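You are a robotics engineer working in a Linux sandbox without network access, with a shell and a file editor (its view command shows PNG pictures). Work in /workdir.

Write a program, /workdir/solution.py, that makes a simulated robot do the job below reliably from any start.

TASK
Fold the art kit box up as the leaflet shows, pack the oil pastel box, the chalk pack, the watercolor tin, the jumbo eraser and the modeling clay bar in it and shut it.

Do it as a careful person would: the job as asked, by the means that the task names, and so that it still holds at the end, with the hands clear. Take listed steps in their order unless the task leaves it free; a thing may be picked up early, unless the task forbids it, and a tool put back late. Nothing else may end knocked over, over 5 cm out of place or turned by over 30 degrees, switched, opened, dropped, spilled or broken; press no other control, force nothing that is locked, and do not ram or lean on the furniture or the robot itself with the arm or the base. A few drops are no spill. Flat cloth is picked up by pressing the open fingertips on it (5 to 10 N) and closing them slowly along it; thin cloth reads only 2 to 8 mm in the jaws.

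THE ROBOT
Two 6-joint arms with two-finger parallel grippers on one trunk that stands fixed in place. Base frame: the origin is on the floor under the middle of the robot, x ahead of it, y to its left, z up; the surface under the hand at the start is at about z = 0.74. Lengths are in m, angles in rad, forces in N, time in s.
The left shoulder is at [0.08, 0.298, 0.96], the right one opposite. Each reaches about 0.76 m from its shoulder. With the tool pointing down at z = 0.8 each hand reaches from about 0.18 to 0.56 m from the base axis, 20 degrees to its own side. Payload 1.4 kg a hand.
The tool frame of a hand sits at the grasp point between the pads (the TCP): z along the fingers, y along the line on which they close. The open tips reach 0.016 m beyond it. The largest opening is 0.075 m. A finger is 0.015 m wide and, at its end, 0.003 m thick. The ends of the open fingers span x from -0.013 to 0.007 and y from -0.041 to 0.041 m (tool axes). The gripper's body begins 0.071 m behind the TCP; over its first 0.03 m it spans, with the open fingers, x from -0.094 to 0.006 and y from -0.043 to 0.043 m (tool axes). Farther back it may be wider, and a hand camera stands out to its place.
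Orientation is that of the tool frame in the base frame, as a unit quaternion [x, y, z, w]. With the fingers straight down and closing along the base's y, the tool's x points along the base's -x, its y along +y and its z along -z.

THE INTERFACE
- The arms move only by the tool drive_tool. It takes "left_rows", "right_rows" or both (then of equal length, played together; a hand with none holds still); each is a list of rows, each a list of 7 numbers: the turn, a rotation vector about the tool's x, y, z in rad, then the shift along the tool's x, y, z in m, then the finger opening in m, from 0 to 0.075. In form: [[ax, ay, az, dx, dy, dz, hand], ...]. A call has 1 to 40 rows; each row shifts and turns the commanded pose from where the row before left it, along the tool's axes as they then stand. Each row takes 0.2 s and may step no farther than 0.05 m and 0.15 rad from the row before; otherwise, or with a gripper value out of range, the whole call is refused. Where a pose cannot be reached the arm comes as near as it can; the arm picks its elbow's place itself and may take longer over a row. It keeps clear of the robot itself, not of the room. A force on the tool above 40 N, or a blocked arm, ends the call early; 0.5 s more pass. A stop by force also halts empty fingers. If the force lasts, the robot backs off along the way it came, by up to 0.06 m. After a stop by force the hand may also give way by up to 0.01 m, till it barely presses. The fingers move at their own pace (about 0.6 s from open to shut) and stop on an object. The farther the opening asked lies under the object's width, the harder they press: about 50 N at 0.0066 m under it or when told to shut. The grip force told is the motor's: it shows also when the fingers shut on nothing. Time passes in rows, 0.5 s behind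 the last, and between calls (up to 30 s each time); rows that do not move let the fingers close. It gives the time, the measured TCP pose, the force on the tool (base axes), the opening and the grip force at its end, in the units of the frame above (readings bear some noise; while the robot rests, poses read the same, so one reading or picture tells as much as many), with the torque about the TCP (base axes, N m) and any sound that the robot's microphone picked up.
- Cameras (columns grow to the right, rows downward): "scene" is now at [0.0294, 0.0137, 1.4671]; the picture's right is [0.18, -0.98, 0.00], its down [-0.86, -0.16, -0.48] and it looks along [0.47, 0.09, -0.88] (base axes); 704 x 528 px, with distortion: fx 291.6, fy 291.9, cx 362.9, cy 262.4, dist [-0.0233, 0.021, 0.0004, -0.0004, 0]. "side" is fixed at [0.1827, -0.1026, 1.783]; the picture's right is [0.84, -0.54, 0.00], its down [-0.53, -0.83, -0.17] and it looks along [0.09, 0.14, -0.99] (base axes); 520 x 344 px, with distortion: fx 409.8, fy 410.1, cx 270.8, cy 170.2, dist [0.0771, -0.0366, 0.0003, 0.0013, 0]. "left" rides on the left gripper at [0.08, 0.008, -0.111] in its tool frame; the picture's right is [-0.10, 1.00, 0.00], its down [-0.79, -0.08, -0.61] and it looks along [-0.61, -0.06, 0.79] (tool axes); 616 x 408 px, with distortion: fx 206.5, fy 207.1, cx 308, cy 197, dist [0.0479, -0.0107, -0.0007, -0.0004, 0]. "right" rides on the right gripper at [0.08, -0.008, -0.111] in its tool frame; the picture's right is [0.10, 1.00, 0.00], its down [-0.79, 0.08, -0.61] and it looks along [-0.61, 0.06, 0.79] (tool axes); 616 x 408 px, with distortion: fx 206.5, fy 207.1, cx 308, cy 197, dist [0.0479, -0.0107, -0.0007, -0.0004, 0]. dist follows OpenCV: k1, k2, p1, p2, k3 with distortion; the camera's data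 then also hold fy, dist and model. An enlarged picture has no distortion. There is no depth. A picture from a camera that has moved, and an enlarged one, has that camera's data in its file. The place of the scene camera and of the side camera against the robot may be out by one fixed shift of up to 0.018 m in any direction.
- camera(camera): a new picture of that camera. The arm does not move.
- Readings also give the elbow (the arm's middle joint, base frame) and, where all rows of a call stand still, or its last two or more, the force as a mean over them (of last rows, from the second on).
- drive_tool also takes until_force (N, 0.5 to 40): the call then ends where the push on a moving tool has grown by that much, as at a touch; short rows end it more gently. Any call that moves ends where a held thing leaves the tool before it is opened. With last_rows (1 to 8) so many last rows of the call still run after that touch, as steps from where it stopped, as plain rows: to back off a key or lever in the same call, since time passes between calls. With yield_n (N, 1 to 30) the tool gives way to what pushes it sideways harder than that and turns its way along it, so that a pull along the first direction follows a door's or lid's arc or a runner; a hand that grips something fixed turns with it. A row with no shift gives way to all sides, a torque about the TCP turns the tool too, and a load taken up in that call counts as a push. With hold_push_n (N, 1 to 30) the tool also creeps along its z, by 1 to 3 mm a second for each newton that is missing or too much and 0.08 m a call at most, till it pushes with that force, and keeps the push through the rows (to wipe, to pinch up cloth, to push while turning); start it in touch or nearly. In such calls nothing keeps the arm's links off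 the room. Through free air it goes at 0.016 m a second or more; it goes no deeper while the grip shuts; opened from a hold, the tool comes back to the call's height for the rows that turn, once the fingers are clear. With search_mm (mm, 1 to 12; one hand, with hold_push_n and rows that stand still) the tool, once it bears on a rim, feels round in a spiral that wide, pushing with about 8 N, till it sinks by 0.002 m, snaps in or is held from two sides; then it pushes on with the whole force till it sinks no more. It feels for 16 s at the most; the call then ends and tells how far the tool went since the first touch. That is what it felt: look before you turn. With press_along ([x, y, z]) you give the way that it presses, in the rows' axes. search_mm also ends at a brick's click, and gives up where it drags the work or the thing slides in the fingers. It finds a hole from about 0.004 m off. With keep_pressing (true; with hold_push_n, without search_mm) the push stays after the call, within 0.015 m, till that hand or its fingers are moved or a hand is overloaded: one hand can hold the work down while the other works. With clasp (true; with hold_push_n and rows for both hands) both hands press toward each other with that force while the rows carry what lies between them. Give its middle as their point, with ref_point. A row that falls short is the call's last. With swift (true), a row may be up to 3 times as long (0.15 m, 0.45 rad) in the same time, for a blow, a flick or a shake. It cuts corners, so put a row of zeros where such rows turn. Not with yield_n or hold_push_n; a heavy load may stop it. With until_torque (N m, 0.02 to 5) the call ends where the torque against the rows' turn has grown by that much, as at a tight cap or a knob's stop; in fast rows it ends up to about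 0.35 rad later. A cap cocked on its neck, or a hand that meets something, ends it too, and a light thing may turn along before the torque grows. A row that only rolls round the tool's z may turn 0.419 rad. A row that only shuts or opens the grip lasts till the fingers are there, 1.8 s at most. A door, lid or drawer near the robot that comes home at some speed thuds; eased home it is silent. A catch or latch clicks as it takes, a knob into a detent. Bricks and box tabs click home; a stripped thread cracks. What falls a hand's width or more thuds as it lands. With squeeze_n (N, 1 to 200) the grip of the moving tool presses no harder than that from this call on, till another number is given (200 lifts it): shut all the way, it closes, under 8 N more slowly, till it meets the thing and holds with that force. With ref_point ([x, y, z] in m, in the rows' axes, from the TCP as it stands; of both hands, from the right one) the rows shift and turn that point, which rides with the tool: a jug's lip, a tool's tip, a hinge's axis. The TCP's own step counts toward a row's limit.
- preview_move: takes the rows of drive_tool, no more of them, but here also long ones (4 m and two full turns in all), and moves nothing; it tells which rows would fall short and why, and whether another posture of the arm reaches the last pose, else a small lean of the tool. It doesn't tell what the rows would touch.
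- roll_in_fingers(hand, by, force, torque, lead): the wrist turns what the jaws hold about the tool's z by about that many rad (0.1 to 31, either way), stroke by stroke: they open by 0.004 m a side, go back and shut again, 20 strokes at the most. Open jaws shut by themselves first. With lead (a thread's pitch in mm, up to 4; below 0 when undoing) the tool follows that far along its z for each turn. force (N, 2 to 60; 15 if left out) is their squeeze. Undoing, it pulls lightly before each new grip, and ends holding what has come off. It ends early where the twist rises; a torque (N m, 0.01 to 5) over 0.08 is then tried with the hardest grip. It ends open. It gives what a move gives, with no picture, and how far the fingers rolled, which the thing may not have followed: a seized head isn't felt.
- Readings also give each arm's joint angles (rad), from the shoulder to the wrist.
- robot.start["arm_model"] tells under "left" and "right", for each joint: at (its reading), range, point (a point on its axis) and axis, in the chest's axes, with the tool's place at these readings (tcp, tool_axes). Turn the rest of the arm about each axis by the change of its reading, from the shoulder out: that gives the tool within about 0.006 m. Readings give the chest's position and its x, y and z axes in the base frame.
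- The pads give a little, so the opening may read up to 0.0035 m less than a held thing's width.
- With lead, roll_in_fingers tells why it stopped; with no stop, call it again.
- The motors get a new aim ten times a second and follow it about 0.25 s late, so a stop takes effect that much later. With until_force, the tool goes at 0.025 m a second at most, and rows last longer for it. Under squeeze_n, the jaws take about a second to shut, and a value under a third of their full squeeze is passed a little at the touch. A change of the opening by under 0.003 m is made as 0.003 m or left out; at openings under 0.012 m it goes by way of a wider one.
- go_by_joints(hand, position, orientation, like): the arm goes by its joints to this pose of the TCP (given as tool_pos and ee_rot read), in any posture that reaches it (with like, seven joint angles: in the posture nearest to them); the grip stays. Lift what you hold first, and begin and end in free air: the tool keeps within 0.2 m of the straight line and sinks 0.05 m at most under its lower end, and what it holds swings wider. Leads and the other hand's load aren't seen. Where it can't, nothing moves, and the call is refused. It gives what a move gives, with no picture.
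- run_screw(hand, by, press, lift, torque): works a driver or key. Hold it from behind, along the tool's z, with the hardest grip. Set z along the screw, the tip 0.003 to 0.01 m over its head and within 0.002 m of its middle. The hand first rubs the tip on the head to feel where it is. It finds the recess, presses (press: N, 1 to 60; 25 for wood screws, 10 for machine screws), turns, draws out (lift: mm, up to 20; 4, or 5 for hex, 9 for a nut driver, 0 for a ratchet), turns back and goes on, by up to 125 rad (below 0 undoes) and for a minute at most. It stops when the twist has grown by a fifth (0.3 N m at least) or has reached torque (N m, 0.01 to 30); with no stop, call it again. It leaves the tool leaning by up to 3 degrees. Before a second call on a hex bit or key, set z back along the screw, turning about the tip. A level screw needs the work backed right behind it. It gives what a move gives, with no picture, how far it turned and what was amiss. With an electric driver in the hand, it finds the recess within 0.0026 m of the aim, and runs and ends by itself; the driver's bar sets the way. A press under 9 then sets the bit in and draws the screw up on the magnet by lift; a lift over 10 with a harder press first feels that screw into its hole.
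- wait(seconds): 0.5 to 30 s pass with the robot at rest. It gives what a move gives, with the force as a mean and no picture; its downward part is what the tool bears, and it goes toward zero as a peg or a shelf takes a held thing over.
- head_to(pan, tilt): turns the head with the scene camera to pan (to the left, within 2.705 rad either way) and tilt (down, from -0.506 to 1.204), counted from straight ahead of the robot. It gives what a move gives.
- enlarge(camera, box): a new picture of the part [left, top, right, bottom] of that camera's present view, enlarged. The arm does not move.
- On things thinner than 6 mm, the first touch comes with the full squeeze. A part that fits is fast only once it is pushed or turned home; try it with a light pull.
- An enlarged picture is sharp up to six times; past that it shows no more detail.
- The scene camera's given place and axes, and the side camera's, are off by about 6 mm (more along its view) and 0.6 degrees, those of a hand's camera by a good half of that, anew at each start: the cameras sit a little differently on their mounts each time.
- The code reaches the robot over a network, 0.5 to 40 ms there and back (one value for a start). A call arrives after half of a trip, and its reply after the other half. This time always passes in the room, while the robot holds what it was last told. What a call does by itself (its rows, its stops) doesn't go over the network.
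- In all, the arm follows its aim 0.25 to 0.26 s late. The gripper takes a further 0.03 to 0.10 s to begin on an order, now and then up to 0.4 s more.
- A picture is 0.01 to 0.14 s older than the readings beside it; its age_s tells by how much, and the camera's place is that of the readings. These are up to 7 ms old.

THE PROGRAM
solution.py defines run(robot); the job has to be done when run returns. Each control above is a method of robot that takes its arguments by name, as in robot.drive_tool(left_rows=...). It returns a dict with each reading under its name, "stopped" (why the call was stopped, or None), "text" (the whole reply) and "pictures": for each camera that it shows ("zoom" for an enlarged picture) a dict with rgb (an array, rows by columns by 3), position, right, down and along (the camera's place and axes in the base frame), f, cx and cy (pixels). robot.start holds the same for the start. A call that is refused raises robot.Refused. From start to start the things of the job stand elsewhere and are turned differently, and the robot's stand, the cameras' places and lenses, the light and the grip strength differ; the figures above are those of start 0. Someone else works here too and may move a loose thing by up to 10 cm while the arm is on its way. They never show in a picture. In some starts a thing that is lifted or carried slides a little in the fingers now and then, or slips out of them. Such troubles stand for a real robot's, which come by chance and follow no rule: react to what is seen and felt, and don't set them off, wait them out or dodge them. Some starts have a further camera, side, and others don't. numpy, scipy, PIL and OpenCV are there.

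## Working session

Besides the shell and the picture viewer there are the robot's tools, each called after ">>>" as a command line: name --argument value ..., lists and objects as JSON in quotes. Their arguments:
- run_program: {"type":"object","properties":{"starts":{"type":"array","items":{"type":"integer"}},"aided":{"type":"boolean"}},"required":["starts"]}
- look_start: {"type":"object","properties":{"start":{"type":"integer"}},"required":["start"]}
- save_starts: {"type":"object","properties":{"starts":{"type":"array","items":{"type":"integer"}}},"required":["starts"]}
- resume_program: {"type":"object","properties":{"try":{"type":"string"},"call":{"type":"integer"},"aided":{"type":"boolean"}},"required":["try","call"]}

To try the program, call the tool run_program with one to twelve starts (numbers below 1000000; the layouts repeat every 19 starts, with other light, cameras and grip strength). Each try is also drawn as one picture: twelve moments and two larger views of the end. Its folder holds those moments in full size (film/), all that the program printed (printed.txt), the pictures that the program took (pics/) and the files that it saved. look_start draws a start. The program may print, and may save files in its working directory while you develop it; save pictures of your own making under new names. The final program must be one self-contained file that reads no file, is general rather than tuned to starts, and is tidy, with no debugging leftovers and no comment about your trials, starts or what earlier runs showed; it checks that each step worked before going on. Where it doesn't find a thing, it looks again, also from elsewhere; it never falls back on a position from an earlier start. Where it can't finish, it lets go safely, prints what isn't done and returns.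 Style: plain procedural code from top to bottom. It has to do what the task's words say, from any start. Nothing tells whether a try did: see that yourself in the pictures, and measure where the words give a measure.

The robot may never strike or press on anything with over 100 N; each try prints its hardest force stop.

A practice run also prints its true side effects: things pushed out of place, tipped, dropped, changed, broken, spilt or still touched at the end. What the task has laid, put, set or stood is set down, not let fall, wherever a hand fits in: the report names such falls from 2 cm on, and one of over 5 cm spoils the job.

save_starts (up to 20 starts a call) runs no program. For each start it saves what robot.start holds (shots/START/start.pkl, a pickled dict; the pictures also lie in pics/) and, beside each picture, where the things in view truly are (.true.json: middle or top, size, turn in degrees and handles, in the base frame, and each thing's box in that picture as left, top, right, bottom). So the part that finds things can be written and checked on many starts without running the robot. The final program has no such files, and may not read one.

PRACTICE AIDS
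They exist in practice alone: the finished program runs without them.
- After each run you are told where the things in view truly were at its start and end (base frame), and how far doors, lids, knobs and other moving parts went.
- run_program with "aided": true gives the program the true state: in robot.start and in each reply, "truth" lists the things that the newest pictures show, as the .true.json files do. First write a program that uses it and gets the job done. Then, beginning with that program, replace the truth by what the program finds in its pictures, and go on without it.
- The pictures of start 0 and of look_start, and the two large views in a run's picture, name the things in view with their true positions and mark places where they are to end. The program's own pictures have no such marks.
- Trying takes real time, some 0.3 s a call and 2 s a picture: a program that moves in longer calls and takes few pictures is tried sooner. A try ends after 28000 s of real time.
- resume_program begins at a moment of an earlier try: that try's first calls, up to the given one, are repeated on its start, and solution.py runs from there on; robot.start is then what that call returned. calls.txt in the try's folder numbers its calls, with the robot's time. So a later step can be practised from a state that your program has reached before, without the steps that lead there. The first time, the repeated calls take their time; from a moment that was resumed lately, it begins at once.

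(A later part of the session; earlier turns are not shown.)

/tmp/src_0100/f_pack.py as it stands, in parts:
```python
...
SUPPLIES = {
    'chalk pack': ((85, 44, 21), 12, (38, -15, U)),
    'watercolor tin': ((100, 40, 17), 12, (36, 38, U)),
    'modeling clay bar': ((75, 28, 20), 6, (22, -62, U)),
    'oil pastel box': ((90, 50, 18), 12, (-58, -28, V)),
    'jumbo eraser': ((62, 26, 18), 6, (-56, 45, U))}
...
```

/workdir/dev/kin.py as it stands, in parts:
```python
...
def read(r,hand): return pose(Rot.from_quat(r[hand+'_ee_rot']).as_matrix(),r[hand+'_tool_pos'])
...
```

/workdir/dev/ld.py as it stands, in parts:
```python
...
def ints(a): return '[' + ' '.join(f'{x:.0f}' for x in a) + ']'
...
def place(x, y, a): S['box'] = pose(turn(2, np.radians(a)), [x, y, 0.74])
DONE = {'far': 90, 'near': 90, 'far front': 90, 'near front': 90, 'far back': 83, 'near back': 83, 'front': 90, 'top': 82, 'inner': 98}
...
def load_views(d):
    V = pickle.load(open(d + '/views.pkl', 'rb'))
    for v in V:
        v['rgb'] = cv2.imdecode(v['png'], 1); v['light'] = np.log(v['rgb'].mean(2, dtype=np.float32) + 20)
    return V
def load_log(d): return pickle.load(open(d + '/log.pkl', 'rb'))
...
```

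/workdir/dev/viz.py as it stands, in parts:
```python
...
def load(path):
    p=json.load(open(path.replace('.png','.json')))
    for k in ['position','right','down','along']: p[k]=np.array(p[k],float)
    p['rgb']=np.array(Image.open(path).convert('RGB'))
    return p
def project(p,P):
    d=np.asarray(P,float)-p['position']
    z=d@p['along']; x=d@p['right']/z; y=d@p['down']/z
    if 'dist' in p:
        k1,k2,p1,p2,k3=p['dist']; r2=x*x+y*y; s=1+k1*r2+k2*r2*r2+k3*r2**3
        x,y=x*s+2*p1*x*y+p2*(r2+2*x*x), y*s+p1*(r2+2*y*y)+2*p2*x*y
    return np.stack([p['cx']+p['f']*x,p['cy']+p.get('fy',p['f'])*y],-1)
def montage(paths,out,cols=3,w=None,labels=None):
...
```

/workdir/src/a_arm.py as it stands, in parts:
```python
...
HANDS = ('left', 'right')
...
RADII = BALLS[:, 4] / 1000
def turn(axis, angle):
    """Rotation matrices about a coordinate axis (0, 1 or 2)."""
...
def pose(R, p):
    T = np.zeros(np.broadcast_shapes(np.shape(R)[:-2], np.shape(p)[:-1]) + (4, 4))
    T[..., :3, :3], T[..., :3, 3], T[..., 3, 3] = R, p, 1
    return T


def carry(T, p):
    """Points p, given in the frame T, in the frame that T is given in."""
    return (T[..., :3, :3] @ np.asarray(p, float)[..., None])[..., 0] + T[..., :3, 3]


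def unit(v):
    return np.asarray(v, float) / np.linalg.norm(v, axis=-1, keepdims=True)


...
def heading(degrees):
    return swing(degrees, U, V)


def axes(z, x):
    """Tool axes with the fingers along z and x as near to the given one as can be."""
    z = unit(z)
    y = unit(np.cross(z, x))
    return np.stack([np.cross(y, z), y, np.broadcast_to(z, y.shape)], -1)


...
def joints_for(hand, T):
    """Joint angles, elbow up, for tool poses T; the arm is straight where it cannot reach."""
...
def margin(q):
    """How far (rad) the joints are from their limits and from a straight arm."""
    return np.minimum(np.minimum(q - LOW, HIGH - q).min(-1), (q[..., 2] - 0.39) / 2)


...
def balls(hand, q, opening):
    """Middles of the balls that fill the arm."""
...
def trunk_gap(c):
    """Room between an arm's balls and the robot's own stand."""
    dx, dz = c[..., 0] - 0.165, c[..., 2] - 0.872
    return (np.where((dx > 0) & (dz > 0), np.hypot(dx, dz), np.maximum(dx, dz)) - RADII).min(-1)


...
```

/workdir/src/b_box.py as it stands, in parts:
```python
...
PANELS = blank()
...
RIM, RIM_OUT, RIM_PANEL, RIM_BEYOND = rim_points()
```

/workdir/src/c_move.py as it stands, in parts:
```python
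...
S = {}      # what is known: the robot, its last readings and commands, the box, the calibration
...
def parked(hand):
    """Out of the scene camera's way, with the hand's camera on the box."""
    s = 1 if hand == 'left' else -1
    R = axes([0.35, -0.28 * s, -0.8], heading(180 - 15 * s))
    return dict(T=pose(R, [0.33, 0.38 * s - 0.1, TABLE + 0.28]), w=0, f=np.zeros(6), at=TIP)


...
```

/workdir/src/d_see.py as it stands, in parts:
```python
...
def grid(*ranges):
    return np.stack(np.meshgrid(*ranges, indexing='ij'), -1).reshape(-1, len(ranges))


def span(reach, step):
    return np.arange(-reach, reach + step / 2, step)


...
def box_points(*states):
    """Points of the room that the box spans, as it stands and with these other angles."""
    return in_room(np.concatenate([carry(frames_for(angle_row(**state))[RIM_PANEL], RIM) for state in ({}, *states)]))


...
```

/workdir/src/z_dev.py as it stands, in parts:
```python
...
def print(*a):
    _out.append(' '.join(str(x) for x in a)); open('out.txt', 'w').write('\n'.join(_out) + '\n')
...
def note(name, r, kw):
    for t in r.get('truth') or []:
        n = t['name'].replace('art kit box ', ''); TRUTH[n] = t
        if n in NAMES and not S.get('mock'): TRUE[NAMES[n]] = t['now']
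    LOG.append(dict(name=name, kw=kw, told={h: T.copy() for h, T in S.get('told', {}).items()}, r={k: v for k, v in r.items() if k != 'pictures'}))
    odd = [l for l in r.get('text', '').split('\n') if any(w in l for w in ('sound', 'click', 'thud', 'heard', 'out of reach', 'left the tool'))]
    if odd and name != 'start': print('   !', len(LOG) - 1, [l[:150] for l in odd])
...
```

```bash
cd /workdir; cat > /tmp/park.py <<'E'
exec(open('/workdir/dev/ld.py').read())
L=load_log('/workdir/runs/082_start23'); S.update(L[-1]['S']); eye=S['mount']['scene']; print(eye[:3,3])
flat=dict.fromkeys(PANELS,0)
states=[((0.405,-0.11,-8),flat),((0.36,-0.2,0),flat),((0.46,-0.12,-20),flat),((0.405,-0.11,-8),flat|DONE|dict(back=26,lid=27)),((0.40,-0.10,-28),flat|DONE|{'back':42,'lid':27,'far wing':70,'near wing':70}),((0.40,-0.10,-28),flat|DONE|{'back':7,'lid':24,'far wing':100,'near wing':100,'flap':60})]
P=[]
for p,a in states:
    place(*p); S['angles']=a; P.append(box_points()[RIM_BEYOND<0][::5])
P=np.concatenate(P); M=grid(np.arange(0.22,0.68,0.03),np.arange(0.05,0.40,0.04),[0.76]); M=M[(M[:,1]<0.36)|(M[:,0]>0.45)]
def rate(hand,T):
    q=joints_for(hand,T); c=balls(hand,q,0)
    rays=carry(np.linalg.inv(T@S['mount'][hand]),P); x,y=(rays[:,:2]/np.maximum(rays[:,2:],0.01)).T
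    sight=((np.abs(x)<1.42)&(y>-0.92)&(np.abs(x)>np.minimum(0.2+y,0.65))&(y<0.9)).mean()
    out=[]
    for Q in (P,M):
        d=unit(Q-eye[:3,3]); e=c-eye[:3,3]; t=d@e.T; dist=np.sqrt(np.maximum((e**2).sum(1)-t**2,0)); out.append((dist<RADII+0.012).any(1).mean())
    return sight,out[0],out[1],margin(q),trunk_gap(c),np.degrees(q).round()
for h in HANDS:
    print(h,'now',rate(h,parked(h)['T'])); s=1 if h=='left' else -1; R=[]
    for x in (0.30,0.34,0.38,0.42):
      for y in (0.26,0.30,0.34,0.38) if h=='left' else (-0.44,-0.48,-0.52,-0.56):
        for zx in (0,0.1,0.2,0.3):
          for zy in (0.15,0.28,0.4,0.55):
            for a in range(105,256,15):
                T=pose(axes([zx,-zy*s,-0.8],heading(a)),[x,y,1.02]); r=rate(h,T)
                if r[3]>0.1 and r[4]>0.03: R.append((round(r[0]-3*r[1]-r[2],3),x,y,zx,zy,a,np.round(r[:5],2),r[5]))
    for r in sorted(R,key=lambda r:-r[0])[:8]: print(r)
E
python3 /tmp/park.py
```

```text
[0.03 0.   1.48]
left now (np.float64(0.8782771535580525), np.float64(0.0), np.float64(0.0), np.float64(0.4512800353597093), np.float64(0.12833459335671454), array([ -6., -11., 107.,  62.,  70., -14.]))
(np.float64(1.0), 0.3, 0.38, 0.3, 0.28, 150, array([1.  , 0.  , 0.  , 0.22, 0.13]), array([-27.,  -7., 102.,  75.,  65., -54.]))
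(np.float64(1.0), 0.3, 0.38, 0.3, 0.4, 150, array([1.  , 0.  , 0.  , 0.14, 0.13]), array([-31.,  -3.,  99.,  80.,  58., -57.]))
(np.float64(1.0), 0.34, 0.3, 0.3, 0.28, 150, array([1.  , 0.  , 0.  , 0.38, 0.13]), array([ -7.,  -7., 102.,  66.,  69., -33.]))
(np.float64(1.0), 0.34, 0.3, 0.3, 0.4, 150, array([1.  , 0.  , 0.  , 0.34, 0.13]), array([-12.,  -4., 101.,  68.,  61., -35.]))
(np.float64(1.0), 0.34, 0.3, 0.3, 0.55, 135, array([1.  , 0.  , 0.  , 0.29, 0.13]), array([-15.,  -3., 101.,  71.,  53., -52.]))
(np.float64(1.0), 0.34, 0.34, 0.3, 0.28, 150, array([1.  , 0.  , 0.  , 0.32, 0.13]), array([-16.,  -4., 100.,  70.,  67., -41.]))
(np.float64(1.0), 0.34, 0.34, 0.3, 0.4, 150, array([1.  , 0.  , 0.  , 0.26, 0.13]), array([-20.,  -1.,  98.,  73.,  60., -44.]))
(np.float64(1.0), 0.34, 0.34, 0.3, 0.55, 135, array([1.  , 0.  , 0.  , 0.18, 0.13]), array([-23.,   1.,  97.,  78.,  52., -62.]))
right now (np.float64(0.8277153558052435), np.float64(0.0), np.float64(0.0), np.float64(0.13086594203352941), np.float64(0.12783173306428924), array([-42.,  13.,  82.,  81.,  61., -53.]))
(np.float64(0.951), 0.34, -0.52, 0.3, 0.15, 210, array([0.95, 0.  , 0.  , 0.17, 0.13]), array([-42.,  14.,  79.,  78.,  69., -70.]))
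(np.float64(0.942), 0.3, -0.52, 0.3, 0.15, 210, array([0.94, 0.  , 0.  , 0.16, 0.13]), array([-46.,   8.,  86.,  79.,  68., -75.]))
(np.float64(0.938), 0.3, -0.48, 0.2, 0.15, 195, array([0.94, 0.  , 0.  , 0.1 , 0.13]), array([-40.,   9.,  85.,  82.,  73., -53.]))
(np.float64(0.933), 0.3, -0.52, 0.3, 0.15, 195, array([0.93, 0.  , 0.  , 0.15, 0.13]), array([-47.,  11.,  83.,  80.,  68., -60.]))
(np.float64(0.927), 0.38, -0.56, 0.3, 0.15, 225, array([0.93, 0.  , 0.  , 0.1 , 0.12]), array([-42.,  25.,  64.,  82.,  69., -86.]))
(np.float64(0.921), 0.34, -0.48, 0.3, 0.15, 210, array([0.92, 0.  , 0.  , 0.23, 0.13]), array([-36.,   8.,  86.,  75.,  70., -65.]))
(np.float64(0.918), 0.3, -0.48, 0.3, 0.15, 210, array([0.92, 0.  , 0.  , 0.21, 0.13]), array([-41.,   1.,  93.,  76.,  69., -69.]))
(np.float64(0.916), 0.3, -0.48, 0.3, 0.15, 195, array([0.92, 0.  , 0.  , 0.2 , 0.13]), array([-42.,   4.,  91.,  77.,  69., -54.]))
```

```bash
cd /workdir; cat > /tmp/col.py <<'E'
exec(open('/workdir/dev/ld.py').read())
import viz, json
V_=load_views('/workdir/runs/082_start23')
def ray(v,px): d=v['eye'][:3,:3]@[(px[0]-v['cx'])/v['f'],(px[1]-v['cy'])/v['f'],1]; return v['eye'][:3,3],unit(d)
def tri(a,b):
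    t=np.linalg.lstsq(np.c_[a[1],-b[1]],b[0]-a[0],rcond=None)[0]; return a[0]+t[0]*a[1], b[0]+t[1]*b[1]
k=704/700; m=616/700
print('BL',tri(ray(V_[0],(272*k,186*k)),ray(V_[3],(447*m,211*m)))); print('TL',tri(ray(V_[0],(248*k,7*k)),ray(V_[3],(443*m,346*m))))
out={}
for s in range(19):
    for cam in ('scene','left'):
        p=viz.load(f'/workdir/shots/{s}/pics/000_{cam}.png'); T={t['name']:t for t in json.load(open(f'/workdir/shots/{s}/pics/000_{cam}.true.json'))['things']}
        if 'art kit box' not in T: continue
        b=T['art kit box']; B=pose(turn(2,np.radians(b['yaw']-180)),[*b['centre'][:2],0.743])
        def px(P):
            q=viz.project(p,P).astype(int); ok=(q>=0).all(1)&(q<p['rgb'].shape[1::-1]).all(1); return p['rgb'][q[ok,1],q[ok,0]].astype(float)
        w=px(carry(B,grid(span(0.1,0.01),np.arange(-0.3,0.19,0.01),[0]))); 
        if len(w)<50: continue
        w=w[w.sum(1)>np.percentile(w.sum(1),60)].mean(0); line=f'{s} {cam[0]} W{ints(w)}'
        for n in SUPPLIES:
            if n not in T: continue
            t=T[n]; L,W,H=SUPPLIES[n][0]; I=pose(turn(2,np.radians(t['yaw'])),t['centre'])
            c=px(carry(I,grid(span(L*0.4,3),span(W*0.4,3),[H/2])/1000))
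            if len(c)<10: continue
            c=cv2.cvtColor((c/w).astype(np.float32)[None],cv2.COLOR_RGB2HSV)[0]; c=c[c[:,1]>=np.median(c[:,1])]
            line+=f' | {n[:4]} {np.median((c[:,0]+60)%360-60):.0f} {np.median(c[:,1]):.2f} {np.median(c[:,2]):.2f}'
        print(line)
E
python3 /tmp/col.py
```

```text
BL (array([0.56, 0.  , 0.75]), array([0.57, 0.  , 0.75]))
TL (array([ 0.7 , -0.  ,  1.01]), array([ 0.71, -0.01,  1.02]))
0 s W[238 219 198] | chal 141 0.64 0.66 | wate 222 0.66 0.89 | mode 34 0.77 1.01 | oil  280 0.62 0.50 | jumb -20 0.19 1.06
0 l W[228 211 186] | chal 130 0.69 0.11 | wate 221 0.37 0.61 | mode 19 0.55 0.16 | oil  268 0.24 0.47 | jumb 15 0.31 0.13
1 s W[254 247 236] | chal 141 0.55 0.60 | wate 221 0.43 0.62 | mode 25 0.56 0.75 | oil  282 0.50 0.42 | jumb -7 0.24 0.21
1 l W[230 228 222] | chal 135 0.34 0.74 | wate 221 0.54 0.72 | mode 31 0.77 0.84 | oil  284 0.23 0.74 | jumb -7 0.28 0.94
2 s W[255 255 252] | chal 29 0.52 0.10 | wate 120 0.34 0.15 | mode 26 0.41 0.14 | oil  35 0.20 0.58 | jumb 22 0.29 0.13
2 l W[255 251 228] | chal 134 0.45 0.75 | wate 225 0.52 0.81 | mode 33 0.85 0.97 | oil  292 0.49 0.63 | jumb 1 0.28 0.99
3 s W[236 231 220] | chal 141 0.57 0.59 | wate 222 0.37 0.29 | mode 5 0.43 0.39 | oil  277 0.58 0.63 | jumb 223 0.36 0.23
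3 l W[213 205 192] | chal 138 0.62 0.37 | wate 224 0.72 0.21 | mode 17 0.21 0.21 | oil  277 0.59 0.63 | jumb 218 0.46 0.68
4 s W[239 232 227] | chal 146 0.64 0.68 | wate 221 0.68 0.82 | mode 35 0.61 1.02 | oil  265 0.62 0.56 | jumb -16 0.18 1.06
4 l W[252 238 221] | chal 141 0.70 0.58 | wate 223 0.64 0.77 | mode 37 0.33 0.73 | oil  269 0.78 0.46 | jumb -12 0.20 0.24
5 s W[243 248 237] | chal 137 0.65 0.60 | wate 222 0.63 0.62 | mode 30 0.85 0.80 | oil  259 0.49 0.43 | jumb -5 0.33 0.87
5 l W[254 244 224] | chal 138 0.66 0.57 | wate 221 0.60 0.65 | mode 28 0.90 0.87 | oil  283 0.56 0.50 | jumb -3 0.38 0.89
6 s W[250 235 213] | chal 136 0.68 0.60 | wate 221 0.69 0.68 | mode 25 0.87 0.78 | oil  284 0.67 0.44 | jumb -2 0.38 0.91
6 l W[242 229 208] | chal 127 0.55 0.61 | wate 222 0.66 0.58 | mode 24 0.84 0.78 | oil  259 0.50 0.52 | jumb 3 0.43 0.84
7 s W[254 247 238] | chal 135 0.63 0.62 | wate 221 0.63 0.69 | mode 40 0.79 0.95 | oil  288 0.65 0.40 | jumb -2 0.19 1.00
7 l W[219 215 206] | chal 133 0.52 0.66 | wate 222 0.64 0.73 | mode 36 0.87 0.98 | oil  284 0.52 0.55 | jumb 3 0.30 0.94
8 s W[230 218 201] | chal 141 0.62 0.49 | wate 224 0.76 0.39 | mode 21 0.89 0.66 | oil  274 0.58 0.45 | jumb 6 0.62 0.55
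8 l W[208 210 203] | chal 149 0.50 0.67 | wate 222 0.50 0.85 | mode 33 0.76 1.04 | oil  270 0.45 0.52 | jumb -11 0.26 1.04
9 s W[201 199 187] | chal 145 0.69 0.68 | wate 221 0.73 0.86 | mode 35 0.85 1.07 | oil  273 0.74 0.50 | jumb -9 0.24 1.14
9 l W[254 244 231] | chal 147 0.57 0.76 | wate 221 0.63 0.94 | mode 46 0.69 0.99 | oil  270 0.55 0.62 | jumb 216 0.09 1.10
10 s W[211 197 184] | chal 144 0.56 0.78 | wate 221 0.53 0.91 | mode 32 0.50 1.07 | oil  274 0.75 0.58 | jumb -17 0.19 1.14
10 l W[200 190 183] | chal 142 0.74 0.66 | wate 221 0.61 0.87 | mode 25 0.61 0.95 | oil  274 0.71 0.63 | jumb -9 0.23 0.87
11 s W[236 217 201] | chal 139 0.66 0.62 | wate 219 0.51 0.77 | mode 34 0.41 0.85 | oil  276 0.71 0.49 | jumb 9 0.26 0.14
11 l W[252 243 229] | chal 141 0.64 0.71 | wate 219 0.56 0.82 | mode 37 0.64 0.98 | oil  276 0.70 0.57 | jumb -7 0.16 1.00
12 s W[255 250 227] | chal 80 0.44 0.19 | wate 224 0.43 0.69 | mode 31 0.70 0.91 | oil  23 0.39 0.40 | jumb 3 0.23 0.44
12 l W[255 255 255] | chal 126 0.60 0.77 | wate 220 0.49 0.82 | mode 38 0.81 0.99 | oil  -50 0.56 0.55 | jumb 23 0.25 1.00
13 s W[247 226 211] | chal 136 0.63 0.57 | wate 222 0.64 0.70 | mode 28 0.85 0.88 | oil  278 0.60 0.47 | jumb 1 0.36 0.93
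13 l W[205 199 191] | chal 25 0.61 0.04 | wate 223 0.58 0.79 | mode 29 0.79 0.94 | oil  20 0.69 0.04 | jumb 0 0.29 1.00
14 s W[254 248 241] | chal 151 0.55 0.69 | wate 218 0.53 0.88 | mode 40 0.56 0.99 | oil  268 0.56 0.49 | jumb -27 0.14 1.00
14 l W[254 250 243] | chal 261 0.79 0.05 | wate 216 0.30 0.36 | mode 39 0.25 0.29 | oil  163 0.62 0.21 | jumb 278 0.15 0.10
15 s W[222 218 211] | chal 152 0.57 0.34 | wate 216 0.33 0.35 | mode 15 0.50 0.17 | oil  268 0.32 0.40 | jumb 2 0.39 0.13
15 l W[206 194 177] | chal 146 0.59 0.93 | wate 216 0.59 1.18 | mode 50 0.52 1.22 | oil  275 0.58 0.68 | jumb 227 0.10 1.27
16 s W[247 233 217] | chal 140 0.51 0.67 | wate 221 0.40 0.79 | mode 33 0.35 0.31 | oil  284 0.47 0.44 | jumb -11 0.16 0.18
16 l W[255 255 255] | chal 142 0.67 0.19 | wate 206 0.32 0.20 | mode 18 0.29 0.23 | oil  256 0.25 0.47 | jumb 7 0.17 0.20
17 s W[234 227 220] | chal 140 0.65 0.57 | wate 222 0.48 0.65 | mode 31 0.51 0.87 | oil  281 0.50 0.41 | jumb -9 0.25 0.38
17 l W[233 219 206] | chal 132 0.33 0.68 | wate 224 0.51 0.73 | mode 27 0.90 0.67 | oil  20 0.62 0.04 | jumb -1 0.33 1.01
18 s W[229 217 208] | chal 158 0.44 0.65 | wate 218 0.45 0.42 | mode 46 0.53 1.06 | oil  268 0.39 0.64 | jumb -1 0.32 0.14
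18 l W[213 193 171] | chal 189 0.26 1.22 | wate 218 0.59 1.22 | mode 48 0.66 1.18 | oil  225 0.19 1.37 | jumb 213 0.17 1.31
```

```bash
cd /workdir; cat > /tmp/col2.py <<'E'
exec(open('/workdir/dev/ld.py').read())
import viz, json
ims=[];lab=[]
for s,cam in ((9,'left'),(14,'scene'),(15,'left'),(18,'left'),(18,'scene'),(12,'left'),(10,'scene'),(11,'left'),(7,'scene'),(0,'scene')):
    p=viz.load(f'/workdir/shots/{s}/pics/000_{cam}.png'); T={t['name']:t for t in json.load(open(f'/workdir/shots/{s}/pics/000_{cam}.true.json'))['things']}
    q=viz.project(p,np.array([T[n]['centre'] for n in SUPPLIES if n in T])); c=q.mean(0).astype(int)
    im=cv2.getRectSubPix(p['rgb'],(120,170),tuple(map(float,c))); ims.append(cv2.resize(im,None,fx=2.5,fy=2.5,interpolation=cv2.INTER_CUBIC)); lab.append(f'{s} {cam}')
montage(ims,'/tmp/m.png',cols=5,labels=lab)
E
python3 /tmp/col2.py
```

```text
(no output)
```

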